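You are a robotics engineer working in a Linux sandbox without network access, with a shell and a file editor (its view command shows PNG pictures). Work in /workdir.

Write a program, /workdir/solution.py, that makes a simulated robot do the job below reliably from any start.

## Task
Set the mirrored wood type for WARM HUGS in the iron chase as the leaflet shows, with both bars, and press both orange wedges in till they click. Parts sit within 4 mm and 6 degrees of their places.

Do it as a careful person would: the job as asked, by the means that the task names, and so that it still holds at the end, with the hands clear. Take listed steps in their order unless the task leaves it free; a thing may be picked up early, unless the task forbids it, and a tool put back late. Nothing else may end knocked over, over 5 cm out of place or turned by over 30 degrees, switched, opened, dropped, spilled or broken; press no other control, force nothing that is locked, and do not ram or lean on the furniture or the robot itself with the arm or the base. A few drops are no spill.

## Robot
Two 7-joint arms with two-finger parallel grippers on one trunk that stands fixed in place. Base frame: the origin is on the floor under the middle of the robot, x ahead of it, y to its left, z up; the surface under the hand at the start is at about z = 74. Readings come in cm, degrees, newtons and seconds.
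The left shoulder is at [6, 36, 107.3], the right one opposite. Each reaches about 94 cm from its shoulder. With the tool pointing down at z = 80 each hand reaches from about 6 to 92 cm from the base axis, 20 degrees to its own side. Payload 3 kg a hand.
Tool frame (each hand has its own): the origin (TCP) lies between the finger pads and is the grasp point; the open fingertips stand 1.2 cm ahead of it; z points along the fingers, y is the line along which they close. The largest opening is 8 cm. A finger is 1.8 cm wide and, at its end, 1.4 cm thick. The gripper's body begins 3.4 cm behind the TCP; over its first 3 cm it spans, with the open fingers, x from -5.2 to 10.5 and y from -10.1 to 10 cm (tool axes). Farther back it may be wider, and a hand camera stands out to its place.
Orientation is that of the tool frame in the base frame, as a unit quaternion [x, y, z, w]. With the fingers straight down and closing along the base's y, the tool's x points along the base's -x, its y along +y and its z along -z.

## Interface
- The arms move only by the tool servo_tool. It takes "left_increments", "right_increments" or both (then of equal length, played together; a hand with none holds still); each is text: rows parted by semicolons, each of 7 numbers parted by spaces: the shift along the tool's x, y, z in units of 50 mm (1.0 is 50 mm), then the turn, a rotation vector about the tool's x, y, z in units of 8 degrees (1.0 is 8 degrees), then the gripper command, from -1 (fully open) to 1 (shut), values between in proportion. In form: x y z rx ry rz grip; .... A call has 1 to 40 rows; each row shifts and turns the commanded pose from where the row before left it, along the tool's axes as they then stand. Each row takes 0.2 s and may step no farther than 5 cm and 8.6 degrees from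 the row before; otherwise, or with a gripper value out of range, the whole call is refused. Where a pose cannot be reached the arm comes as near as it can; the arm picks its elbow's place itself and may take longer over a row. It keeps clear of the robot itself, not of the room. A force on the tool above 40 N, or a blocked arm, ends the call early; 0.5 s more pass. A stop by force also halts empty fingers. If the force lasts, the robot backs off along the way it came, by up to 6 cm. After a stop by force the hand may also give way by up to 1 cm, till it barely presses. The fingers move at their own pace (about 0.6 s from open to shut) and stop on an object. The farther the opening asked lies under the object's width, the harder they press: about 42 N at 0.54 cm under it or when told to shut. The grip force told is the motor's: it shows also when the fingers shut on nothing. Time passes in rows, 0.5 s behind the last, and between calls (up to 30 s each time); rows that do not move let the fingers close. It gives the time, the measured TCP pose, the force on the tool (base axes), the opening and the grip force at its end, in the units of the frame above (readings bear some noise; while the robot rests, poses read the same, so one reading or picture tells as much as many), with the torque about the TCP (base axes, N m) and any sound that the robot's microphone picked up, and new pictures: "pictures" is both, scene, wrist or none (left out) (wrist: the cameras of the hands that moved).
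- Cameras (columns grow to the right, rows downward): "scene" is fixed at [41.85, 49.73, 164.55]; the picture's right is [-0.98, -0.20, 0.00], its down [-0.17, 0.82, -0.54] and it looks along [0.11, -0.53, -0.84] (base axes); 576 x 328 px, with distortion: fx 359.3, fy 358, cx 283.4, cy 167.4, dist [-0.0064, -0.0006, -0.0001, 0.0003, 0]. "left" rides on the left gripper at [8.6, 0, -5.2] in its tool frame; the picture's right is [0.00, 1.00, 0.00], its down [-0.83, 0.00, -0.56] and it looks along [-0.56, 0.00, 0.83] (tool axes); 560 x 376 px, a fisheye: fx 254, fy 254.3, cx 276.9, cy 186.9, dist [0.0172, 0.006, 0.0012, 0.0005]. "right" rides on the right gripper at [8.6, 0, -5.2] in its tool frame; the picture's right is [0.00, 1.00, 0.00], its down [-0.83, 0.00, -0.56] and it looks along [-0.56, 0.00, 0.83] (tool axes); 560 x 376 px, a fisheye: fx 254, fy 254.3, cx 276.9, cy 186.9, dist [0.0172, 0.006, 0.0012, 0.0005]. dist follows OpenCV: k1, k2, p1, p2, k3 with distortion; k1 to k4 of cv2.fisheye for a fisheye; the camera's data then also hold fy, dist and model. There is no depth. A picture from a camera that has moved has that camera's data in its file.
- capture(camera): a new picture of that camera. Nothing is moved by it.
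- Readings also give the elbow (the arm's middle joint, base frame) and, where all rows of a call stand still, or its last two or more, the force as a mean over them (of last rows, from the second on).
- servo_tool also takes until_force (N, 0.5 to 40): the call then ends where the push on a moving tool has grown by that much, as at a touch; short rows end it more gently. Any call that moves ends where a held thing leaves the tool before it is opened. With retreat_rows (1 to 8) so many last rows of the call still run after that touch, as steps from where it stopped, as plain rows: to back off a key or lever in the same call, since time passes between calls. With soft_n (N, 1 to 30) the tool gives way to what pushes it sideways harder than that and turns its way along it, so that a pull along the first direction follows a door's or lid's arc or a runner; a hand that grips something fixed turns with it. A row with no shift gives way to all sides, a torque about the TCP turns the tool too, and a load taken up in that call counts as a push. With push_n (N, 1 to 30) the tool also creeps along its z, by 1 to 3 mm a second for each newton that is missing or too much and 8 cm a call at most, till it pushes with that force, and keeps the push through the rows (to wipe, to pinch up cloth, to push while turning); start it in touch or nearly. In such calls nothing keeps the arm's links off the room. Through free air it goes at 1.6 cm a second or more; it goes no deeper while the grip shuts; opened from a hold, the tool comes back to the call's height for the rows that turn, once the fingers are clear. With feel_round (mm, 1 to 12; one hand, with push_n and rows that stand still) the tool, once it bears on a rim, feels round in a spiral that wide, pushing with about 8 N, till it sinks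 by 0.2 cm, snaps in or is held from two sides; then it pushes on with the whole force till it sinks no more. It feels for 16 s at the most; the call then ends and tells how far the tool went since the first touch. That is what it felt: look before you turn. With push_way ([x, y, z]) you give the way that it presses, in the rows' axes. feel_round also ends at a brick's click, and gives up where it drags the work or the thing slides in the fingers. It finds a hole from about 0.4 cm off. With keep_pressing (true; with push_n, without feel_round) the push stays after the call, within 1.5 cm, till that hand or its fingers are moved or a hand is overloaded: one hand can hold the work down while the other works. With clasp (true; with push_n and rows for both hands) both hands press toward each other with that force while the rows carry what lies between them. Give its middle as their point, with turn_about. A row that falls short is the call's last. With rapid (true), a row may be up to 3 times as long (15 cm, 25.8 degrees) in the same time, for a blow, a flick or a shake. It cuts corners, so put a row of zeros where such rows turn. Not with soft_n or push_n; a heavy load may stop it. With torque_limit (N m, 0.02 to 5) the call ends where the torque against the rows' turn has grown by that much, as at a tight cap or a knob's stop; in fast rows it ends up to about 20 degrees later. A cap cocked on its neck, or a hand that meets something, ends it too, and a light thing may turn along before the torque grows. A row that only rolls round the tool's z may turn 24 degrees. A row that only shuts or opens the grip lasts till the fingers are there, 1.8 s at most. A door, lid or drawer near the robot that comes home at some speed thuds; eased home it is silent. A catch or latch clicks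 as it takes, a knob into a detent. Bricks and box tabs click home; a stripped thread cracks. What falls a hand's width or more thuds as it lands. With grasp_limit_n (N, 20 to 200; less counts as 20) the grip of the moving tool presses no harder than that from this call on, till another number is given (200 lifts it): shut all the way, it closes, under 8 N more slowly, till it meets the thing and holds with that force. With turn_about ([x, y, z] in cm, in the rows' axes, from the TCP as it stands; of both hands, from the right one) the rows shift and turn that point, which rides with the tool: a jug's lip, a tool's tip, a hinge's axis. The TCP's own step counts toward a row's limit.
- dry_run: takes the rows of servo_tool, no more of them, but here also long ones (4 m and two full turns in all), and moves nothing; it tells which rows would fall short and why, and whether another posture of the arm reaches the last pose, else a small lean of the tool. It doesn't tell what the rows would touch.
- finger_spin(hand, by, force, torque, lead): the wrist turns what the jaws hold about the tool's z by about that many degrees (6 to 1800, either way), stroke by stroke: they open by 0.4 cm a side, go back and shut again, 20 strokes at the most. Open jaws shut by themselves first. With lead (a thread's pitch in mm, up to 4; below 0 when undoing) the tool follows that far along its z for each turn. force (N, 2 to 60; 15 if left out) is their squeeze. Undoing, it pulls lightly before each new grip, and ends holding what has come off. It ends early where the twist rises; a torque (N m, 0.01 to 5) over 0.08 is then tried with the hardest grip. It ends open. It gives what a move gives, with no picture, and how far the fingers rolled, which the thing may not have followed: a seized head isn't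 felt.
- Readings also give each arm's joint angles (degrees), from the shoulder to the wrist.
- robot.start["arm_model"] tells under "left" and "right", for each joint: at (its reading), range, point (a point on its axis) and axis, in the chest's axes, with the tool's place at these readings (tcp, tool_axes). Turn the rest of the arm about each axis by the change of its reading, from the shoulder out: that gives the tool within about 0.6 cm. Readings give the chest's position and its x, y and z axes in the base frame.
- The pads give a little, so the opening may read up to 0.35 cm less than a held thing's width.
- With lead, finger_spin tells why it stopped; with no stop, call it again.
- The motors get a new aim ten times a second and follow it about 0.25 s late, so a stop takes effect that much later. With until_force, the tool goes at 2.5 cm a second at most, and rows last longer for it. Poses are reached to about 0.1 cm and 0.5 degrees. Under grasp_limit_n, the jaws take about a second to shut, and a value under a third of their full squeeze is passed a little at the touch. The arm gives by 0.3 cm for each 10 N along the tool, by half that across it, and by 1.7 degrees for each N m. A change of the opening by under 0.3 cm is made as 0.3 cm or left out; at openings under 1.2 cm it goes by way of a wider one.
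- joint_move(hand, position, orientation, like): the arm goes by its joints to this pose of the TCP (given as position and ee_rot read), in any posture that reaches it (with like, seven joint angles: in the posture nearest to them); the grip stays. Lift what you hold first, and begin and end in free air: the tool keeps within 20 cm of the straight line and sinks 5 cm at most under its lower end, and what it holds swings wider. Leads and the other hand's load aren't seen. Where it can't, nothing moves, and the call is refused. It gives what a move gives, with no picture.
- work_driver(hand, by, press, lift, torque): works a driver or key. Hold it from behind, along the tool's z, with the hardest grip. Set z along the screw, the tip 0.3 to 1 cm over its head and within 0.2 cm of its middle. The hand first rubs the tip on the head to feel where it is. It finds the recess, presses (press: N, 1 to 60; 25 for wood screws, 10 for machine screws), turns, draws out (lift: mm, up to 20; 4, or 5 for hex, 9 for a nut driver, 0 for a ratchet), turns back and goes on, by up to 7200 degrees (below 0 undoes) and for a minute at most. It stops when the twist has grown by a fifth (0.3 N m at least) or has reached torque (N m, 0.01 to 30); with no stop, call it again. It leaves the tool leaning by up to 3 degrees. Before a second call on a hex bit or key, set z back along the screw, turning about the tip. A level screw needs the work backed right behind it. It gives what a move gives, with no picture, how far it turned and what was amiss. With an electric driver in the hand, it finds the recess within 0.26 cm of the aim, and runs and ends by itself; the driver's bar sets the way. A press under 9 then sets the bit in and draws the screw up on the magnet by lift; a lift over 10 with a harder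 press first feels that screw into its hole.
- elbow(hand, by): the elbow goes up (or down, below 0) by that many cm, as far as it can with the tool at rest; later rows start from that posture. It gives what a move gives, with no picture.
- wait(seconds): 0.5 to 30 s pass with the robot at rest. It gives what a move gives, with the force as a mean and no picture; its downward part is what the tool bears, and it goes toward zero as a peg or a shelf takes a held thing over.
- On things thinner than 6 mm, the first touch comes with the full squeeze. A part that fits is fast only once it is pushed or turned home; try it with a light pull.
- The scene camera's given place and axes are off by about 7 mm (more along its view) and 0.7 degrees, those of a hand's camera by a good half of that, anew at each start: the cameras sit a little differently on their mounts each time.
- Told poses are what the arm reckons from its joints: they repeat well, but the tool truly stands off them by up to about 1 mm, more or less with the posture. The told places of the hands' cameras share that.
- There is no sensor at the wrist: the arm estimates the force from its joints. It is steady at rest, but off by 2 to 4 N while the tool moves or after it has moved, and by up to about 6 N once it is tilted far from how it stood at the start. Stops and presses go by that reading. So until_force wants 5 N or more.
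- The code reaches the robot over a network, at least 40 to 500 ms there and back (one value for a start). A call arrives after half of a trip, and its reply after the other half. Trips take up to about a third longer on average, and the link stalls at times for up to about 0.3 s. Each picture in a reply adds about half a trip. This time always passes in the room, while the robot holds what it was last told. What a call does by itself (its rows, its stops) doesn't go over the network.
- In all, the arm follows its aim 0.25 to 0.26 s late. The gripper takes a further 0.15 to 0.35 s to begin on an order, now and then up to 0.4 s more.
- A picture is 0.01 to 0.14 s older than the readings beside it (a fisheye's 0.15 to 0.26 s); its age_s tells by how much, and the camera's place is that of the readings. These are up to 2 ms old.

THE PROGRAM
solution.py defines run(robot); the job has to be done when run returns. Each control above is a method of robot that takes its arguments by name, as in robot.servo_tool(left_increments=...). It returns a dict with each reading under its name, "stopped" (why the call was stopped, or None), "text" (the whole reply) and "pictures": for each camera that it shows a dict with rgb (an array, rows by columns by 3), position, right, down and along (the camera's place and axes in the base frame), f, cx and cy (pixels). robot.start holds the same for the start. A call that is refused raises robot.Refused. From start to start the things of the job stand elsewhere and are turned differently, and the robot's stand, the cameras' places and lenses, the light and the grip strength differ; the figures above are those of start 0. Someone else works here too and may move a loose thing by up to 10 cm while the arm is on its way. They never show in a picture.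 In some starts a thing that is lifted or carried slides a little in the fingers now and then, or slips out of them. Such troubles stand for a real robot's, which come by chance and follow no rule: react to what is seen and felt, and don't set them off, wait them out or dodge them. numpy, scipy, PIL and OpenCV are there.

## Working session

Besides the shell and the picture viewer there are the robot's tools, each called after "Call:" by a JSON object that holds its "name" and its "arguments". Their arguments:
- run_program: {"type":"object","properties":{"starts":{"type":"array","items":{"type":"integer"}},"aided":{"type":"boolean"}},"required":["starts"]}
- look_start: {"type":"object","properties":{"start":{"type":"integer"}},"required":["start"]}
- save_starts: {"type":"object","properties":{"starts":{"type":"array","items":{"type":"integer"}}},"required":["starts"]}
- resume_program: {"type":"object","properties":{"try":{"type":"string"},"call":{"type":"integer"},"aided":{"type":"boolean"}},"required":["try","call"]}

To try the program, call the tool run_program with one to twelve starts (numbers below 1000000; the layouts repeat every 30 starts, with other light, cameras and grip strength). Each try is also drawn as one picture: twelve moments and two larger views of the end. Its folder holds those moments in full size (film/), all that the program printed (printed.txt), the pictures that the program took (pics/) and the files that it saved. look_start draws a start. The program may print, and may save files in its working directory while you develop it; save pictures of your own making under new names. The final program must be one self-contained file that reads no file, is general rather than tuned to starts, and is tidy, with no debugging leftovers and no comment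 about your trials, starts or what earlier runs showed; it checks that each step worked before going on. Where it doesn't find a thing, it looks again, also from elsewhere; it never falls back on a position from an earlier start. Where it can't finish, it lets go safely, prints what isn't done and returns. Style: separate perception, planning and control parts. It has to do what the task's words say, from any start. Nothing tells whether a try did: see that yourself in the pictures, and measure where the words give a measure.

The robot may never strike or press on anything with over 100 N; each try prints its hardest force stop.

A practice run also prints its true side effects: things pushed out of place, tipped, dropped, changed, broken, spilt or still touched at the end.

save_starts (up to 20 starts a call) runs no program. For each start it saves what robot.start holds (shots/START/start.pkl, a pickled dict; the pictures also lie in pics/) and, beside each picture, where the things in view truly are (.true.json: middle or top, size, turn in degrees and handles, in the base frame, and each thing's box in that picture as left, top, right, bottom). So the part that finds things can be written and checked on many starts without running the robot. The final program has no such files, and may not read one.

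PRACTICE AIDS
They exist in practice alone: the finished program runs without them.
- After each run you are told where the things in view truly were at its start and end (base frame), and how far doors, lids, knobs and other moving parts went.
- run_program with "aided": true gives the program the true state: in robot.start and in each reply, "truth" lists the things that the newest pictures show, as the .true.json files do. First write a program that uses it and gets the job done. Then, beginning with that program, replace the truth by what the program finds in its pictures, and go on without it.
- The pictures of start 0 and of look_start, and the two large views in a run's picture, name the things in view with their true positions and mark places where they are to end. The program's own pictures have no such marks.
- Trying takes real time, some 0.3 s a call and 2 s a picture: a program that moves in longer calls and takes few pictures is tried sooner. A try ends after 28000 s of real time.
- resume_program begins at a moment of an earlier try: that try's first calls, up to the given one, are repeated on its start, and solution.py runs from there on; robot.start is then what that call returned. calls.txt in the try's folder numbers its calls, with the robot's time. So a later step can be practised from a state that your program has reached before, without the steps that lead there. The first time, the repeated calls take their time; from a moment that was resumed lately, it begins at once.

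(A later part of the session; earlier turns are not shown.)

Call:
{"name": "run_program", "arguments": {"starts": [39,41,46,58,31,56], "aided": true}}

```text
start 39: the program ran to its end; ended at 1632 s after 1087 calls; force stops 0; side effects: none; picture: runs/020_start39/film.png
truly, at the start (base frame, cm): letter w block middle [71.2, 3.1, 75.8], turned -142.0 degrees; letter a block middle [71.0, 17.0, 75.8], turned -27.0 degrees; letter r block middle [48.2, -6.8, 75.8], turned -128.0 degrees; letter m block middle [38.8, 21.5, 75.8], turned -158.0 degrees; heart block middle [71.8, 25.2, 75.8], turned -60.0 degrees; brown reglet bar middle [46.6, 41.8, 75.4], turned 29.0 degrees; fir block middle [42.1, 5.7, 75.8], turned -171.0 degrees; letter h block middle [39.5, 12.8, 75.8], turned 72.0 degrees; letter u block middle [61.2, -19.0, 75.8], turned 154.0 degrees; letter g block middle [65.9, 27.9, 75.8], turned 7.0 degrees; letter s block middle [68.6, -23.6, 75.8], turned 93.0 degrees; snowflake block middle [58.2, 36.4, 75.8], turned -128.0 degrees; blue foot stick middle [50.0, -18.7, 75.4], turned -27.0 degrees; orange quoin wedge middle [46.9, 15.5, 75.3], turned 53.0 degrees; orange quoin wedge middle [50.6, -1.4, 75.3], turned -84.0 degrees; green project board middle [55.8, 8.0, 74.3], turned -90.0 degrees
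truly, at the end (base frame, cm): letter w block middle [64.1, 2.4, 76.2], turned -90.0 degrees; letter a block middle [64.0, 5.9, 76.2], turned -89.0 degrees; letter r block middle [64.0, 8.7, 76.2], turned -90.0 degrees; letter m block middle [64.0, 11.8, 76.2], turned -90.0 degrees; heart block middle [64.0, 14.8, 76.2], turned -90.0 degrees; brown reglet bar middle [61.6, 8.1, 75.8], turned -90.0 degrees; fir block middle [59.3, 1.3, 76.2], turned -90.0 degrees; letter h block middle [59.2, 3.8, 76.2], turned 90.0 degrees; letter u block middle [59.2, 6.5, 76.2], turned -90.0 degrees; letter g block middle [59.2, 9.1, 76.2], turned -90.0 degrees; letter s block middle [59.2, 11.6, 76.2], turned -89.0 degrees; snowflake block middle [59.2, 14.5, 76.7], turned -89.0 degrees; blue foot stick middle [56.8, 8.0, 75.8], turned -89.0 degrees; orange quoin wedge middle [55.4, 12.3, 76.1], turned 90.0 degrees; orange quoin wedge middle [55.4, 3.9, 76.1], turned 91.0 degrees
heart: stopped in row 3 (left hand): the held thing left the tool; the commanded pose is now the measured one
M: DRILL
reglet: DRILL
G: DRILL
fir: DRILL
fir: the fir is not at its place yet
foot stick: DRILL
foot stick: DRILL
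left wedge: DRILL
left wedge: DRILL
left wedge: the fingers missed the left wedge
left wedge: stopped in row 2 (left hand): the held thing left the tool; the commanded pose is now the measured one
left wedge: the fingers met something at the left wedge
left wedge: the left wedge does not go in
snowflake: there is no way to take the snowflake
snowflake: there is no way to take the snowflake
snowflake: there is no way to take the snowflake
snowflake: there is no way to take the snowflake
snowflake: there is no way to take the snowflake
snowflake: there is no way to take the snowflake
snowflake: there is no way to take the snowflake
snowflake: there is no way to take the snowflake
snowflake: there is no way to take the snowflake
snowflake: there is no way to take the snowflake
snowflake: there is no way to take the snowflake
snowflake: there is no way to take the snowflake
snowflake: there is no way to take the snowflake
snowflake: there is no way to take the snowflake
snowflake: there is no way to take the snowflake
snowflake: there is no way to take the snowflake
snowflake: there is no way to take the snowflake
Stopped: the snowflake could not be set
Not done: the snowflake is not set; the wedges have not both clicked

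start 41: the program ran to its end; ended at 1234 s after 762 calls; force stops 0; side effects: none; picture: runs/020_start41/film.png
truly, at the start (base frame, cm): letter w block middle [82.5, -16.4, 75.8], turned 100.0 degrees; letter a block middle [80.7, 42.8, 75.8], turned -24.0 degrees; letter r block middle [69.0, -6.3, 75.8], turned -99.0 degrees; letter m block middle [52.9, 39.7, 75.8], turned -93.0 degrees; heart block middle [74.0, 28.7, 75.8], turned -152.0 degrees; brown reglet bar middle [52.7, 30.1, 75.4], turned 161.0 degrees; fir block middle [67.0, -22.6, 75.8], turned -157.0 degrees; letter h block middle [67.5, 45.5, 75.8], turned 10.0 degrees; letter u block middle [80.3, 13.1, 75.8], turned -11.0 degrees; letter g block middle [72.9, 43.2, 75.8], turned -113.0 degrees; letter s block middle [80.6, -10.3, 75.8], turned -79.0 degrees; snowflake block middle [61.2, 48.6, 75.8], turned -16.0 degrees; blue foot stick middle [62.4, -12.0, 75.4], turned -1.0 degrees; orange quoin wedge middle [60.1, 10.2, 75.3], turned 27.0 degrees; orange quoin wedge middle [46.6, 4.0, 74.7], turned 79.0 degrees; green project board middle [65.8, 13.0, 74.3], turned -90.0 degrees
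truly, at the end (base frame, cm): letter w block middle [74.2, 7.3, 76.2], turned -90.0 degrees; letter a block middle [74.2, 10.9, 76.2], turned -90.0 degrees; letter r block middle [74.2, 13.7, 76.2], turned -90.0 degrees; letter m block middle [74.2, 16.8, 76.2], turned -90.0 degrees; heart block middle [74.2, 19.8, 76.2], turned -90.0 degrees; brown reglet bar middle [71.8, 13.0, 75.8], turned 90.0 degrees; fir block middle [69.4, 6.4, 76.2], turned -90.0 degrees; letter h block middle [69.4, 8.9, 76.2], turned -90.0 degrees; letter u block middle [69.4, 11.6, 76.2], turned -90.0 degrees; letter g block middle [69.4, 14.2, 76.2], turned -90.0 degrees; letter s block middle [69.4, 16.6, 76.2], turned -90.0 degrees; snowflake block middle [69.4, 19.2, 76.2], turned -90.0 degrees; blue foot stick middle [67.0, 13.0, 75.8], turned -90.0 degrees; orange quoin wedge middle [65.5, 17.2, 76.0], turned -90.0 degrees; orange quoin wedge middle [65.5, 8.8, 76.0], turned 89.0 degrees
M: DRILL
reglet: DRILL
H: DRILL
fir: DRILL
foot stick: DRILL
foot stick: DRILL
left wedge: DRILL
left wedge: DRILL
The form is set and locked.

start 46: the program ran to its end; ended at 1801 s after 998 calls; force stops 0; side effects: none; picture: runs/020_start46/film.png
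truly, at the start (base frame, cm): letter w block middle [60.4, -23.5, 75.8], turned -172.0 degrees; letter a block middle [71.9, 27.4, 75.2], turned -27.0 degrees; letter r block middle [47.6, -34.2, 75.8], turned -107.0 degrees; letter m block middle [33.2, 23.6, 75.8], turned 151.0 degrees; heart block middle [61.1, 4.7, 75.8], turned -65.0 degrees; brown reglet bar middle [30.7, 6.1, 75.4], turned -99.0 degrees; fir block middle [31.7, -14.1, 75.8], turned 28.0 degrees; letter h block middle [43.4, 32.4, 75.8], turned -41.0 degrees; letter u block middle [53.0, -16.2, 75.8], turned -180.0 degrees; letter g block middle [55.3, 10.5, 75.8], turned 84.0 degrees; letter s block middle [64.9, -28.2, 75.5], turned 90.0 degrees; snowflake block middle [47.6, 16.9, 75.8], turned 93.0 degrees; blue foot stick middle [35.8, -13.5, 75.4], turned -88.0 degrees; orange quoin wedge middle [45.5, 22.3, 75.3], turned -60.0 degrees; orange quoin wedge middle [43.2, -18.4, 75.3], turned 24.0 degrees; letterpress leaflet middle [75.9, 0.8, 87.3], turned -92.0 degrees
truly, at the end (base frame, cm): letter w block middle [54.1, -7.7, 76.2], turned -90.0 degrees; letter a block middle [54.1, -4.1, 76.2], turned -90.0 degrees; letter r block middle [54.1, -1.3, 76.2], turned -90.0 degrees; letter m block middle [54.1, 1.8, 76.2], turned -90.0 degrees; heart block middle [54.1, 4.7, 76.2], turned -90.0 degrees; brown reglet bar middle [51.7, -2.0, 75.8], turned -90.0 degrees; fir block middle [49.3, -8.6, 76.2], turned -90.0 degrees; letter h block middle [49.3, -6.1, 76.2], turned -90.0 degrees; letter u block middle [49.3, -3.4, 76.2], turned -90.0 degrees; letter g block middle [49.3, -0.8, 76.2], turned -90.0 degrees; letter s block middle [49.3, 1.6, 76.2], turned -90.0 degrees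; snowflake block middle [49.3, 4.2, 76.2], turned 90.0 degrees; blue foot stick middle [46.9, -1.9, 75.8], turned -90.0 degrees; orange quoin wedge middle [45.5, 2.2, 76.0], turned -89.0 degrees; orange quoin wedge middle [45.5, -6.2, 76.0], turned 89.0 degrees
W: DRILL
reglet: DRILL
G: DRILL
fir: DRILL
foot stick: DRILL
foot stick: the fingers missed the foot stick
foot stick: there is no way to take the foot stick
foot stick: there is no way to take the foot stick
foot stick: there is no way to take the foot stick
foot stick: there is no way to take the foot stick
foot stick: there is no way to take the foot stick
foot stick: there is no way to take the foot stick
foot stick: DRILL
left wedge: DRILL
left wedge: DRILL
The form is set and locked.

start 58: the program ran to its end; ended at 1024 s after 651 calls; force stops 0; side effects: none; picture: runs/020_start58/film.png
truly, at the start (base frame, cm): letter w block middle [79.9, -32.0, 75.5], turned -4.0 degrees; letter a block middle [71.7, 24.1, 75.8], turned 50.0 degrees; letter r block middle [47.0, -9.7, 75.8], turned 179.0 degrees; letter m block middle [58.3, 29.2, 75.8], turned -136.0 degrees; heart block middle [76.4, 9.1, 75.8], turned -14.0 degrees; brown reglet bar middle [55.1, -23.2, 75.4], turned -103.0 degrees; fir block middle [51.1, 6.0, 75.8], turned 161.0 degrees; letter h block middle [46.4, 25.1, 75.8], turned 91.0 degrees; letter u block middle [73.7, -18.9, 75.8], turned 14.0 degrees; letter g block middle [90.4, 23.2, 75.2], turned -162.0 degrees; letter s block middle [74.7, -33.2, 75.8], turned -149.0 degrees; snowflake block middle [64.7, -16.8, 75.8], turned 14.0 degrees; blue foot stick middle [44.3, 6.1, 75.4], turned 83.0 degrees; orange quoin wedge middle [59.2, 15.2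, 75.3], turned -146.0 degrees; orange quoin wedge middle [55.2, -5.5, 75.3], turned 83.0 degrees; iron chase middle [65.3, -2.0, 75.4], turned -90.0 degrees
truly, at the end (base frame, cm): letter w block middle [69.3, -7.7, 76.2], turned -91.0 degrees; letter a block middle [69.3, -4.2, 76.2], turned -91.0 degrees; letter r block middle [69.4, -1.4, 76.2], turned -91.0 degrees; letter m block middle [69.5, 1.7, 76.2], turned -91.0 degrees; heart block middle [69.5, 4.6, 76.2], turned -91.0 degrees; brown reglet bar middle [67.0, -2.0, 75.8], turned -91.0 degrees; fir block middle [64.4, -8.6, 76.2], turned -91.0 degrees; letter h block middle [64.4, -6.2, 76.2], turned 89.0 degrees; letter u block middle [64.5, -3.5, 76.2], turned -91.0 degrees; letter g block middle [64.6, -0.9, 76.2], turned -91.0 degrees; letter s block middle [64.6, 1.5, 76.2], turned -91.0 degrees; snowflake block middle [64.7, 4.2, 76.2], turned 89.0 degrees; blue foot stick middle [62.1, -1.9, 75.8], turned 89.0 degrees; orange quoin wedge middle [60.8, 2.3, 76.0], turned 89.0 degrees; orange quoin wedge middle [60.6, -6.1, 76.0], turned 90.0 degrees
W: DRILL
reglet: DRILL
S: DRILL
fir: DRILL
foot stick: DRILL
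foot stick: the fingers missed the foot stick
right wedge: DRILL
The form is set and locked.

start 31: the program ran to its end; ended at 1289 s after 819 calls; force stops 0; side effects: none; picture: runs/020_start31/film.png
truly, at the start (base frame, cm): letter w block middle [74.0, -19.3, 75.6], turned -96.0 degrees; letter a block middle [74.7, 41.8, 75.5], turned -128.0 degrees; letter r block middle [42.8, -3.2, 75.8], turned -155.0 degrees; letter m block middle [43.0, 10.0, 75.8], turned 28.0 degrees; heart block middle [71.8, 17.7, 75.8], turned -21.0 degrees; brown reglet bar middle [40.6, 33.2, 75.4], turned 69.0 degrees; fir block middle [69.8, -28.8, 75.6], turned 151.0 degrees; letter h block middle [50.0, 43.1, 75.8], turned 90.0 degrees; letter u block middle [66.3, -9.9, 75.8], turned 49.0 degrees; letter g block middle [70.7, 30.6, 75.8], turned -21.0 degrees; letter s block middle [68.7, -23.0, 75.8], turned -172.0 degrees; snowflake block middle [59.1, 43.2, 75.8], turned -118.0 degrees; blue foot stick middle [54.1, -26.6, 75.4], turned -129.0 degrees; orange quoin wedge middle [50.3, 7.3, 75.3], turned -55.0 degrees; orange quoin wedge middle [36.5, -9.2, 74.7], turned 104.0 degrees; iron chase middle [60.3, 8.0, 75.4], turned -90.0 degrees
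truly, at the end (base frame, cm): letter w block middle [64.5, 2.4, 76.2], turned -90.0 degrees; letter a block middle [64.5, 5.9, 76.2], turned -90.0 degrees; letter r block middle [64.4, 8.7, 76.2], turned -90.0 degrees; letter m block middle [64.4, 11.8, 76.2], turned -90.0 degrees; heart block middle [64.4, 14.7, 76.2], turned -90.0 degrees; brown reglet bar middle [62.0, 8.1, 75.8], turned 90.0 degrees; fir block middle [59.7, 1.3, 76.2], turned -90.0 degrees; letter h block middle [59.7, 3.8, 76.2], turned 90.0 degrees; letter u block middle [59.6, 6.5, 76.2], turned -90.0 degrees; letter g block middle [59.6, 9.1, 76.2], turned -90.0 degrees; letter s block middle [59.6, 11.5, 76.2], turned -89.0 degrees; snowflake block middle [59.6, 14.2, 76.2], turned -89.0 degrees; blue foot stick middle [57.2, 7.9, 75.8], turned -89.0 degrees; orange quoin wedge middle [55.8, 12.2, 76.0], turned 92.0 degrees; orange quoin wedge middle [55.8, 3.8, 76.0], turned -90.0 degrees
A: DRILL
reglet: DRILL
reglet: DRILL
snowflake: DRILL
fir: DRILL
fir: the fir is not to be made out
foot stick: DRILL
right wedge: DRILL
right wedge: DRILL
The form is set and locked.

start 56: the program ran to its end; ended at 1564 s after 815 calls; force stops 0; side effects: none; picture: runs/020_start56/film.png
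truly, at the start (base frame, cm): letter w block middle [71.1, -10.5, 75.8], turned -63.0 degrees; letter a block middle [71.2, 31.9, 75.8], turned 86.0 degrees; letter r block middle [46.7, -36.0, 75.8], turned 87.0 degrees; letter m block middle [41.2, 26.8, 75.8], turned 108.0 degrees; heart block middle [66.3, 13.0, 75.8], turned -98.0 degrees; brown reglet bar middle [55.5, 24.2, 75.4], turned -31.0 degrees; fir block middle [56.5, -34.5, 75.8], turned 9.0 degrees; letter h block middle [40.8, 16.5, 75.8], turned -85.0 degrees; letter u block middle [65.4, -30.1, 75.8], turned 104.0 degrees; letter g block middle [84.1, 26.6, 75.2], turned -67.0 degrees; letter s block middle [70.1, -35.1, 75.8], turned -80.0 degrees; snowflake block middle [41.2, 5.3, 75.8], turned 105.0 degrees; blue foot stick middle [44.2, -10.8, 75.4], turned 6.0 degrees; orange quoin wedge middle [46.6, -5.0, 75.3], turned -71.0 degrees; orange quoin wedge middle [42.8, -17.4, 75.3], turned 147.0 degrees; iron chase middle [60.3, -2.0, 75.4], turned -90.0 degrees
truly, at the end (base frame, cm): letter w block middle [64.2, -7.5, 76.2], turned -90.0 degrees; letter a block middle [64.2, -4.0, 76.2], turned -90.0 degrees; letter r block middle [64.2, -1.2, 76.2], turned -90.0 degrees; letter m block middle [64.2, 1.9, 76.2], turned -90.0 degrees; heart block middle [64.2, 4.8, 76.2], turned -90.0 degrees; brown reglet bar middle [61.8, -1.9, 75.8], turned -90.0 degrees; fir block middle [59.4, -8.5, 76.2], turned -90.0 degrees; letter h block middle [59.4, -6.1, 76.2], turned -90.0 degrees; letter u block middle [59.4, -3.4, 76.2], turned -90.0 degrees; letter g block middle [59.4, -0.8, 76.2], turned -90.0 degrees; letter s block middle [59.4, 1.6, 76.2], turned -90.0 degrees; snowflake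 block middle [59.4, 4.3, 76.2], turned 90.0 degrees; blue foot stick middle [57.0, -1.9, 75.8], turned 90.0 degrees; orange quoin wedge middle [55.5, 2.3, 76.0], turned 90.0 degrees; orange quoin wedge middle [55.5, -6.1, 76.0], turned 89.0 degrees
R: stopped in row 5 (right hand): the held thing left the tool; the commanded pose is now the measured one
R: DRILL
reglet: DRILL
reglet: DRILL
snowflake: stopped in row 3 (left hand): the held thing left the tool; the commanded pose is now the measured one
S: DRILL
G: DRILL
foot stick: DRILL
foot stick: the fingers missed the foot stick
foot stick: DRILL
left wedge: DRILL
left wedge: DRILL
The form is set and locked.
```

```bash
cd /workdir && cat src/40_plan.py src/50_control.py
```

```text
# =============================================================================
# Planning
# =============================================================================

DOWN = np.diag([-1.0, 1.0, -1.0])
SHOULDER, WRIST = vec(6, 36, 107.3), 20.7
WIDEST, EYE = 8.0, vec(8.6, 0, -5.2)
TRAVEL_HEIGHT, CARRY_HEIGHT = 9.0, 7.0
TIP_FROM, TIP_TO = 50, -34
HANDOVER_OFFSET, OVERHANG = 5.8, 0.6
GRASP_OFFSETS = {"block": [0], "wedge": [0, 1, -1], "bar": [0, 3, -3, 5.5, -5.5, 6.8, -6.8]}
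WEDGE_TRIALS = (0, 0.08, -0.08, 0.16, -0.16, 0.24, -0.24)
PARKED_JOINTS = [-10, -31, 0, 160, 0, 51, -30]


def upright(yaw):
    """The tool pointing down, with its camera looking along this heading."""
    return turn(Z, yaw) @ DOWN


def lean_and_yaw(R):
    lean = unit(np.cross(-Z, R[:, 2])) * angle_between(-Z, R[:, 2])
    return lean, heading(-(turn(lean, 1).T @ R)[:, 0])


class Reach:
    """What one arm can get at."""

    def __init__(self, side):
        self.side, self.sign = side, 1 if side == "left" else -1
        self.shoulder = SHOULDER * (1, self.sign, 1)
        self.park = Pose((40, 42 * self.sign, 100), upright(-20 * self.sign))

    def easy_yaw(self, place):
        return heading(place - self.shoulder) - 45 * self.sign

    def yaw(self, pose):
        """The tool's yaw as the wrist's range counts it."""
        easy = self.easy_yaw(pose.p)
        return easy + wrap(lean_and_yaw(pose.R)[1] - easy)

    def strain(self, pose):
        """How awkward a pose is for the arm; infinite where it is out of reach."""
        stretch = np.linalg.norm(pose @ (-WRIST * Z) - self.shoulder)
        twist = abs(self.yaw(pose) - self.easy_yaw(pose.p))
        across = -self.sign * pose.p[1]
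        if stretch > 78.5 or twist > 148 or across > 20:
            return np.inf
        return max(0, stretch - 73) / 2 + max(0, twist - 110) / 10 + max(0, across) / 5

    def path(self, poses, step, swing=8.4):
        """The poses with others between them, at most a step and a swing apart."""
        path = poses[:1]
        for a, b in zip(poses, poses[1:]):
            first, last = (np.r_[pose.p, lean_and_yaw(pose.R)[0], self.yaw(pose)] for pose in (a, b))
            change = last - first
            rows = max(np.linalg.norm(change[:3]) / step, (np.linalg.norm(change[3:6]) + abs(change[6])) / swing)
            for state in np.linspace(first, last, int(np.ceil(rows - 1e-6)) + 1)[1:]:
                path.append(Pose(state[:3], turn(state[3:6], 1) @ upright(state[6])))
        return path


REACHES = [Reach("left"), Reach("right")]


def plan_route(bench, reach, start, goal, opening, load):
    """Up, across and down again, higher or nearer to the robot where something is in the way.

    If it can, it carries a part round the type that is set rather than over it.
    """
    moving = [box.grown(0.4) for box in finger_solids(opening) + HAND_BODY + load]
    obstacles, columns = bench.obstacles(), [box.grown((-0.3, -0.3, 30)) for box in bench.form_solids()]

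    def clear(boxes, others, poses):
        return not (boxes and others) or all(gap([box.moved(pose) for box in boxes], others) > -0.3 for pose in poses)

    detours = sorted(itertools.product((0, 3, 8), (0, 6, 12, 20)), key=sum)
    for avoided, (lift, retreat) in itertools.product((columns, []), detours):
        height = bench.height + (CARRY_HEIGHT if load else TRAVEL_HEIGHT) + lift
        ends = [pose.at_height(max(pose.p[2], height)) for pose in (start, goal)]
        limit = max(start.p[0], goal.p[0]) - retreat
        way = [ends[0], *(pose.shifted(min(0, limit - pose.p[0]) * X) for pose in ends), ends[1]]
        poses = reach.path(way, 2.5)[1:-1]
        if clear(load, avoided, poses) and clear(moving, obstacles, poses):
            return way + [goal]
    return None


def plan_surveys(bench):
    """Views from above that together show all of the table where parts can lie."""
    middle = bench.board.pose.at_height(bench.height)
    return [(reach, middle @ Pose((x, y * reach.sign, z), upright(yaw * reach.sign)))
            for reach in REACHES
            for x, y, z, yaw in ((-14, 12, 19, 0), (-14, 34, 19, 0), (8, 38, 20, 0), (8, 14, 21, 0))]


def plan_search(bench, name, near, again):
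    """Close views of what could be the part, then surveys from new places, first round where it was."""
    shape = SHAPES[name]
    for sighting in sorted(bench.sightings, key=lambda s: s.score):
        if sighting.shape.kind == shape.kind and sighting.detail < CLOSE and (sighting.score < 0.7 or not sighting.name):
            yield from itertools.islice(plan_looks(bench, shape, sighting.pose, None), 1)
    for round_ in (2 * again, 2 * again + 1):
        shift = turn(Z, 137 * round_) @ vec(6, 0, -2 * (round_ % 3)) * (round_ > 0)
        for reach, pose in sorted(plan_surveys(bench), key=lambda survey: np.linalg.norm(survey[1].p - near)):
            pose = pose.shifted(shift)
            if reach.strain(pose) < np.inf and gap(hand_solids(pose, WIDEST), bench.obstacles()) > 0.5:
                yield reach, pose


def plan_calibration(bench, reach):
    """Views of the chase from several sides and heights."""
    middle = bench.chase @ (RAIL * Z)
    away = (middle - reach.shoulder) * (1, 1, 0)
    middle = middle - unit(away) * max(0, np.linalg.norm(away) - 74)
    views = []
    for yaw, ahead, aside, height, pitch in ((0, 0, 0, 11, 0), (0, -5, 0, 9, -22), (-90, 0, -7, 11, 0),
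                                             (-90, 0, 0, 17, 0), (-165, 0, 0, 10, 0), (-90, 2, 7, 9, 0),
                                             (-90, 0, 0, 5.5, 0)):
        R = upright(yaw * reach.sign)
        views.append(Pose(middle + R @ vec(-ahead, aside * reach.sign, -height), R @ turn(Y, pitch)))
    return [pose for pose in views if reach.strain(pose) < np.inf]


def upper_face(pose):
    """Which of a part's axes stands most nearly upright, and its way up."""
    axis = np.abs(pose.R[2]).argmax()
    return axis, pose.R[:, axis] * np.sign(pose.R[2, axis])


def plan_looks(bench, shape, pose, pick, earlier=None):
    """Close views of a part's upper face, first those from where the hand goes on to take it.

    After an earlier view, they see it from another side.
    """
    obstacles, looks = bench.obstacles(), []
    for reach in REACHES:
        sideways = unit(np.cross(pose.p - reach.shoulder, Z))
        wanted = lean_and_yaw(pick.tool.R)[1] if pick else reach.easy_yaw(pose.p)
        for lean, swing in itertools.product((0, 15, 30), range(-180, 180, 30)):
            R = turn(sideways, lean) @ upright(wanted + swing)
            tool = Pose(pose.p - (9.5 if shape.kind == "bar" else 6.5) * R[:, 2], R)
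            slant = angle_between(tool @ EYE - pose.p, upper_face(pose)[1])
            cost = reach.strain(tool) + lean / 8 + abs(swing) / 30 + max(0, slant - 42) / 3
            if earlier:
                cost += max(0, 40 - angle_between(tool @ EYE - pose.p, earlier.pose.p - pose.p)) / 3
            looks.append((cost + 8 * (bool(pick) and pick.reach is not reach), reach, tool))
    for cost, reach, tool in sorted(looks, key=lambda look: look[0]):
        if cost < np.inf and gap(hand_solids(tool, WIDEST), obstacles) > 0.5:
            yield reach, tool


# --- Taking a part -----------------------------------------------------------

class Pick:
    """A grasp and what it is for: to set the part, tip it up, roll it over or just move it.

    If the tool comes at the part askew, the part turns square to the pads as they shut.
    """

    def __init__(self, reach, purpose, square, pose, width, cost=0, askew=np.eye(3)):
        self.reach, self.purpose, self.width = reach, purpose, width
        self.tool = Pose(pose.p + askew @ (square.p - pose.p), askew @ square.R)
        self.held = square.inverse() @ pose
        self.cost = cost + reach.strain(self.tool)
        self.spread = 2.5 * (np.abs(self.tool.R[:, 1] @ pose.R).sum() - 1)
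        self.opening = None


def grasp(shape, pose, closing, overlap, pitch=0, along=0):
    """The tool over the part's upper face, with the fingertips this far down its sides."""
    axis, up = upper_face(pose)
    level = np.column_stack([np.cross(up, closing), closing, -up])
    R = level @ turn(Y, pitch)
    tips = pose.p + up * (shape.size[axis] / 2 - overlap) + level[:, 0] * along
    return Pose(tips - TIP * R[:, 2], R)


def setting_axes(reach, name):
    """The part's axes in the tool's while it is set."""
    return upright(0 if name in WEDGES else -90 * reach.sign).T @ PLACES[name].R


def pinches(shape, pose):
    """The directions along which the fingers can shut on a part, with its axis and width there."""
    for axis in range(3):
        tapering = shape.kind == "wedge" and axis == 1 and pose.R[2, 2] < -0.5
        if axis != upper_face(pose)[0] and shape.size[axis] < 6 and not tapering:
            width = shape.size[axis] + (RELIEF if shape.kind == "block" and axis == 2 else 0)
            yield from ((sign * pose.R[:, axis], axis, width) for sign in (1, -1))


def useful_picks(bench, reach, name, pose):
    """The grasps that get a part into the chase or onto its foot."""
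    shape = SHAPES[name]
    standing = shape.twin_near(pose, turn(Z, heading(pose.R[:, 0]))).R[2, 2] > 0.7
    for closing, axis, width in pinches(shape, pose):
        if standing:
            pick = Pick(reach, "set", grasp(shape, pose, closing, 0.8 if name in FIRST_ROW else 0.65), pose, width)
            pick.held = shape.twin_near(pick.held, setting_axes(reach, name))
            if misturn(pick.held.R, setting_axes(reach, name)) < 1:
                home = bench.chase @ PLACES[name] @ pick.held.inverse()
                pick.cost += reach.strain(home) + abs(reach.yaw(home) - reach.yaw(pick.tool)) / 500
                yield pick
        elif shape.kind == "bar":
            yield Pick(reach, "roll", grasp(shape, pose, closing, 0.75, along=HANDOVER_OFFSET), pose, width)
        elif axis != 2:
            tool = grasp(shape, pose, closing, 0.55 if shape.kind == "wedge" else 0.8, TIP_FROM)
            foot_to_robot = pose.R[0, 2] > 0.7 or pose.R[2, 2] < -0.7
            if foot_to_robot and abs(lean_and_yaw(tool.R)[1]) < 30:
                yield Pick(reach, "tip", tool, pose, width)


def moving_picks(bench, reach, name, pose):
    """Any grasps that will lift a part, also where it is hemmed in, leans or is far off."""
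    shape = SHAPES[name]
    for closing, axis, width in pinches(shape, pose):
        sideways = unit(np.cross(closing, Z))
        slants = [(np.eye(3), 0), (turn(sideways, 15), 20), (turn(sideways, -15), 20)]
        slants += [(turn(sideways, angle_between(closing, Z) - 90), 22)] * int(abs(closing[2]) > 0.35)
        slants += [(turn(Z, 20), 20), (turn(Z, -20), 20)] * (shape.kind != "bar")
        offsets = GRASP_OFFSETS[shape.kind] if axis else [0]
        for (overlap, a), (pitch, b), (askew, c), along in itertools.product(
                ((0.9, 0), (0.6, 3)), ((0, 0), (15, 3), (-15, 3), (30, 6), (-30, 6)), slants, offsets):
            cost = 50 + a + b + c + 10 * (axis == 2) + abs(along) / 3
            yield Pick(reach, "move", grasp(shape, pose, closing, overlap, pitch, along), pose, width, cost, askew)


def plan_picks(bench, name, pose, kinds=(useful_picks, moving_picks)):
    """The grasps that the hand has room for, the most useful first and the tight ones last."""
    obstacles, things = bench.obstacles(without=name), bench.things(without=name)
    for kind in kinds:
        picks = [pick for reach in REACHES for pick in kind(bench, reach, name, pose) if pick.cost < np.inf]
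        tight = []
        for pick in sorted(picks, key=lambda p: p.cost):
            for spare in (1.8, 0.8):
                pick.opening = min(pick.width + spare + pick.spread, WIDEST)
                hand = hand_solids(pick.tool, pick.opening)
                if gap(hand, obstacles) > 0.05 and gap(hand, things) > 0.25:
                    yield pick
                    break
            else:
                tight += [pick] * (gap(hand, obstacles) > 0.05)
        yield from tight


def plan_drags(bench, name, pose):
    """Where the shut fingers press on a part that they cannot get round, and the shift that frees it."""
    shape, (axis, up) = SHAPES[name], upper_face(pose)
    obstacles, top = bench.obstacles(without=name), pose.p + up * shape.size[axis] / 2
    ways = [sign * way for way in pose.R.T[::-1] if abs(way[2]) < 0.2 for sign in (1, -1)]
    wedged = min(gap(shape.solids_at(pose), obstacles), 0) - 0.2
    for length, way in itertools.product((1.5, 2.3, 3.5), ways):
        shift = length * way
        swept = [box for share in (0.5, 1) for box in shape.solids_at(pose.shifted(share * shift))]
        if gap(swept, obstacles) < wedged or not any(plan_picks(bench, name, pose.shifted(shift))):
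            continue
        for aside, reach, yaw in itertools.product([0 * Z, *ways], REACHES, range(0, 360, 90)):
            tool = Pose(top + TIP * Z + 0.4 * aside, upright(heading(way) + yaw))
            if reach.strain(tool) < 6 and gap(hand_solids(tool, 0) + hand_solids(tool.shifted(shift), 0), obstacles) > 0.1:
                yield reach, tool, shift + 0.3 * way


# --- Putting a part down on the board ----------------------------------------

def plan_stopovers(bench, reach, name, held, tool, purpose, fussy):
    """Tool poses that leave the held part on a free spot, and how it will lie there.

    If fussy, only those from which the next grasp gets the part nearer to being set.
    """
    shape = SHAPES[name]
    if purpose == "tip":
        foot = -held.R[:, 2]
        pitch = -np.degrees(np.arctan2(foot[0], foot[2]))
        turns = [DOWN @ turn(Y, TIP_TO if abs(pitch) > 70 else max(TIP_TO, pitch))]
    else:
        level = shape.levelled(tool.R @ held.R) @ held.R.T
        square = turn(Z, -lean_and_yaw(level)[1]) @ level
        turns = [turn(Z, yaw) @ square for yaw in range(0, 360, 30)]
        turns.sort(key=lambda R: abs(reach.yaw(Pose(tool.p, R)) - reach.yaw(tool)))
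    spots = grid_on(bench.board.pose, bench.board.size[:2] / 2 - 4, 0.5).reshape(-1, 3)
    costs = np.linalg.norm(spots - tool.p, axis=1) + 0.7 * np.linalg.norm(spots - bench.chase @ (-12 * X), axis=1)
    things, obstacles = bench.things(), bench.obstacles()
    opening = float(np.abs(held.R[1]) @ shape.size) + 0.8
    for spot in spots[np.argsort(costs)]:
        if gap([Box(Pose(spot + Z), (5, 5, 2))], things) < 0:
            continue
        for R in turns:
            pose = shape.resting(spot, R @ held.R, top_of(bench.board))
            lying = shape.resting(spot, shape.levelled(pose.R), top_of(bench.board))
            goal = pose @ held.inverse()
            if (reach.strain(goal) > 4 or not bench.board.covers(pose @ shape.vertices, -1.5).all()
                    or gap(shape.solids_at(pose), things) < 1.5 or gap(hand_solids(goal, opening), things) < 0.5):
                continue
            goal = goal.shifted(max(0, 0.2 - gap(hand_solids(goal, opening), obstacles)) * Z)
            onward = plan_picks(bench, name, lying, [useful_picks])
            if not fussy or (not bench.was_awkward(name, lying) and any(pick.cost < 5 for pick in onward)):
                yield goal, lying


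# --- Setting a part in the chase ---------------------------------------------

def sits_well(reach, name, held):
    """Whether the part is still square in the fingers, and neither too deep nor about to fall."""
    shape, tips = SHAPES[name], held.inverse() @ (TIP * Z)
    return (misturn(held.R, setting_axes(reach, name)) < 9 and 0.2 < shape.size[2] / 2 - tips[2] < 1.2
            and np.abs(tips[:2]).max() < (2 if shape.kind == "bar" else 0.55))


def crowding(bench, name):
    """How far the parts that are set reach into this one's place, from the head and from the left."""
    shape, place = SHAPES[name], PLACES[name]
    head, left = ((place @ shape.vertices)[:, i].max() for i in (0, 1))
    back = side = 0.0
    for other, pose in bench.form.items():
        near, far = (f(pose @ SHAPES[other].vertices, axis=0) for f in (np.min, np.max))
        if PLACES[other].p[0] > place.p[0] + 0.5 and near[1] < left + 1 and far[1] > left - shape.size[0] - 1:
            back = max(back, head - near[0])
        elif abs(PLACES[other].p[0] - place.p[0]) < 0.5 and PLACES[other].p[1] > place.p[1]:
            side = max(side, left - near[1])
    return back, side


def plan_settings(bench, reach, name, held):
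    """Ways of the tool from over the chase to where it lets go, to be tried one after the other.

    Each leg is to lower or to push.  The fingers have no room between the rows, so the part is let go
    from as low as they can get.  A block is pushed into its corner before that, a bar is left with
    one end on the rail, and a wedge feels for the gap between its ribs.
    """
    shape, place = SHAPES[name], PLACES[name]
    head, left = crowding(bench, name)
    opening, obstacles = float(np.abs(held.R[1]) @ shape.size) + 0.5, bench.chase_solids() + bench.form_solids()

    def tool(x, y, z):
        return bench.chase @ place.shifted((x, y, z)) @ held.inverse()

    def lowest(*spots, floor=0.12):
        return next((z for z in np.arange(floor, 2.5, 0.05)
                     if all(gap(hand_solids(tool(x, y, z), opening), obstacles) > 0.17 for x, y in spots)), 2.5)

    def wedge_way(aside):
        spot = (-0.1, aside)
        return [("lower", tool(*spot, 2.0)), ("lower", tool(*spot, lowest(spot)))]

    def bar_way(spare):
        spot = (-head - 0.35 - spare, OVERHANG * reach.sign)
        return [("lower", tool(*spot, 3.0)), ("lower", tool(*spot, lowest(spot, floor=RAIL + 0.05)))]

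    def block_way(spare):
        x, y = -head - 0.25 - spare, -left - 0.25 - spare
        drop = lowest((x, y), (0.1, 0.1))
        legs = [("lower", tool(x, y, 2.8))]
        if place.p[1] - shape.size[0] / 2 + y > 0.15 - INNER[1]:
            return legs + [("lower", tool(x, y, drop)), ("push", tool(0.1, 0.1, drop))]
        over, home = max(drop, RAIL + 0.3), 0.13 + 0.7 * spare
        return legs + [("lower", tool(x, y, over)), ("push", tool(x, home, over)),
                       ("lower", tool(x, home - 0.03, drop)), ("push", tool(0.1, 0.08, drop))]

    if shape.kind == "wedge":
        return map(wedge_way, WEDGE_TRIALS)
    return map(bar_way if shape.kind == "bar" else block_way, (0, 0.1, 0.2))


def bar_strokes(name, local):
    """The fingertips' ways that slide a bar off the rail and then up to its row."""
    home = PLACES[name].p[0]
    for x, y, _ in local @ (np.outer((1, -1), X) * BAR[0] / 2):
        if abs(y) > INNER[1] - 0.35:
            yield [vec(min(x, home) - 0.9, np.sign(y) * (reached + FINGER_WIDTH / 2), BAR[2] + 0.2)
                   for reached in (max(abs(y), INNER[1]) + 0.7, INNER[1] - 0.35)]
    start, stop = (x - BAR[1] / 2 - FINGER_THICKNESS for x in (min(local.p[0], home) - 0.6, home + 0.08))
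    height = 0.3 if start - FINGER_THICKNESS > 1 - INNER[0] else RAIL + 0.17
    yield [vec(start, 0, height), vec(stop, 0, height)]


def block_strokes(name, local, clear):
    """The fingertips' ways that slide a block up to its neighbour and then to the head."""
    (back, right, _), (back_home, right_home, _) = ((pose @ SHAPES[name].vertices).min(0) for pose in (local, PLACES[name]))
    sideways = [(local.p[0], y - FINGER_WIDTH / 2) for y in (right - 0.5, right_home - 0.05)]
    onward = [(x - FINGER_THICKNESS, PLACES[name].p[1]) for x in (back - 0.5, back_home)]
    for spots, distance in ((sideways, right_home - right), (onward, back_home - back)):
        strokes = ([vec(*spot, z) for spot in spots] for z in np.arange(0.6, BODY - 0.3, 0.1))
        yield from itertools.islice((stroke for stroke in strokes if all(map(clear, stroke))), int(distance > 0.2))


def plan_strokes(bench, reach, name, pose):
    """Where the shut fingers start and stop to slide a part to its place."""
    local, obstacles = bench.chase.inverse() @ pose, bench.chase_solids() + bench.form_solids()

    def tool(tips):
        return bench.chase @ Pose(tips + TIP * Z, upright(-90 * reach.sign))

    def clear(tips):
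        return gap(hand_solids(tool(tips), 0), obstacles) > 0.12

    strokes = bar_strokes(name, local) if name in BARS else block_strokes(name, local, clear)
    return [[tool(tips) for tips in stroke] for stroke in strokes]


def plan_handover(bench, giver, taker, held):
    """Tool poses in which one hand shows a bar and the other takes it by its other two faces."""
    shape = BARS["reglet"]
    giving = Pose((46, HANDOVER_OFFSET * giver.sign, bench.height + 16), turn(Y, 45) @ upright(-90 * giver.sign))
    R = turn(Y, -45) @ upright(-90 * taker.sign)
    bar = shape.twin_near(giving @ held, R @ UPSIDE_DOWN)
    R = bar.R @ UPSIDE_DOWN
    taking = Pose(bar @ vec(HANDOVER_OFFSET, 0, BAR[2] / 2 - 0.9 + TIP), R)
    return giving, taking, taking.inverse() @ bar


# =============================================================================
# Control
# =============================================================================

class Setback(Exception):
    """A step did not go as planned; the job lets go safely, looks again and tries anew."""


class Arm:
    """One arm.  The robot takes steps from its commanded pose, which is followed here as the aim."""

    def __init__(self, robot, reach, sounds):
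        self.robot, self.reach, self.side, self.sounds = robot, reach, reach.side, sounds
        self.camera = Camera()
        self.asked, self.held_width, self.load = WIDEST, None, []
        self.take_in(robot.start)
        self.aim, self.doubt = self.pose, 0.02 ** 2

    def take_in(self, reply):
        rotation = Rotation.from_quat(reply[self.side + "_ee_rot"]).as_matrix()
        self.pose = Pose(reply[self.side + "_position"], rotation)
        self.force = np.array(reply[self.side + "_ft_force"], float)
        self.opening = reply[self.side + "_gripper_width"]
        self.winding = abs(reply[self.side + "_joint angles"][2])
        self.sounds += [sound for sound in ("snap", "pop") for _ in range(str(reply.get("heard")).count(sound))]

    def rows(self, poses):
        steps = [a.inverse() @ b for a, b in zip(poses, poses[1:])]
        grip = float(np.clip(1 - 2 * self.asked / WIDEST, -1, 1))
        rows = [(*step.p / 5, *turn_vector(step.R) / 8, grip) for step in steps]
        return {self.side + "_increments": "; ".join(" ".join(f"{v:.6f}" for v in row) for row in rows)}

    def play(self, poses, **options):
        """Runs the rows through these poses and gives the last reply."""
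        for first in range(0, len(poses) - 1, 40):
            part = poses[first:first + 41]
            reply = self.robot.servo_tool(**self.rows(part), **options)
            self.take_in(reply)
            self.aim = part[-1]
            self.doubt += (0.003 * np.linalg.norm(part[-1].p - part[0].p)) ** 2
            log_reply(self, reply, part, options)  #dbg
            if reply["stopped"]:
                self.aim, self.doubt = self.pose, 0.05 ** 2
                if "as was asked" in reply["stopped"]:
                    self.aim = min(self.reach.path(part, 0.01), key=lambda pose: np.linalg.norm(pose.p - self.pose.p))
                    break
                raise Setback(reply["stopped"])
        if self.held_width and abs(self.opening - self.held_width) > 0.35:
            raise Setback("the part has slipped")
        return reply

    def move(self, *way, step=4.5):
        """Through free air, where the measured pose tells what the commanded one is."""
        poses = self.reach.path([self.aim, *way], step)
        self.play(poses + poses[-1:] * (len(poses) == 1))
        error = self.pose.p - self.aim.p
        if np.linalg.norm(error) > 0.4 or misturn(self.pose.R, self.aim.R) > 2:
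            self.aim, self.doubt = self.pose, 0.05 ** 2
            if np.linalg.norm(error) > 2.5:
                raise Setback("the arm fell short")
            return
        gain = self.doubt / (self.doubt + 0.045 ** 2)
        self.aim, self.doubt = self.aim.shifted(gain * error), self.doubt * (1 - gain)

    def swing_to_park(self):
        """Many moves wind up the shoulder; a move by the joints undoes that.  False if it is refused."""
        park = self.reach.park
        try:
            reply = self.robot.joint_move(hand=self.side, position=park.p.tolist(), like=PARKED_JOINTS,
                                          orientation=Rotation.from_matrix(park.R).as_quat().tolist())
        except self.robot.Refused:
            note("REFUSED", sys.exc_info()[1])  #dbg
            return False
        self.take_in(reply)
        log_reply(self, reply, [park], {'until_force': 'UNWIND'})  #dbg
        self.aim, self.doubt = self.pose, 0.05 ** 2
        return np.linalg.norm(self.pose.p - park.p) < 2

    def push(self, goal, step):
        """In touch with something, which holds the tool off its aim."""
        poses = self.reach.path([self.aim, goal], step)
        self.play(poses + poses[-1:])

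    def feel(self, goal, step=0.3, force=8):
        """Goes until it meets something; gives how far short of the goal that is."""
        poses = self.reach.path([self.aim, goal], step)
        reply = self.play(poses + poses[-1:] * (len(poses) == 1), until_force=force)
        return float(np.linalg.norm(self.pose.p - goal.p)) if reply["stopped"] else 0.0

    def grip(self, opening):
        self.asked = opening
        self.play([self.aim] * 2)

    def clasp(self, width, tolerance):
        """Shuts on a part of this width; false if there is none between the fingers."""
        self.grip(width - 0.8)
        found = -0.35 < self.opening - width < tolerance
        self.held_width = self.opening if found else None
        return found

    def release(self, spare):
        width, self.held_width, self.load = self.held_width or self.opening, None, []
        self.grip(width + spare)

    def look(self):
        reply = self.play([self.aim] * 2, pictures="wrist")
        picture = reply["pictures"].get(self.side) or self.robot.capture(camera=self.side)["pictures"][self.side]
        log_view(self, picture, reply)  #dbg
        load = [box.moved(self.pose) for box in self.load]
        return View(picture, self.camera, self.pose, hand_solids(self.pose, self.opening), load)

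    def can_follow(self, way):
        poses = self.reach.path([self.aim, *way], 20, 30)
        reply = self.robot.dry_run(**self.rows((poses + poses[-1:])[:41]))
        note("dry", self.side, way[-1].p, reply["text"][:160]) if "fall short" in reply["text"] else None  #dbg
        return self.side + " hand would fall short" not in reply["text"]
```

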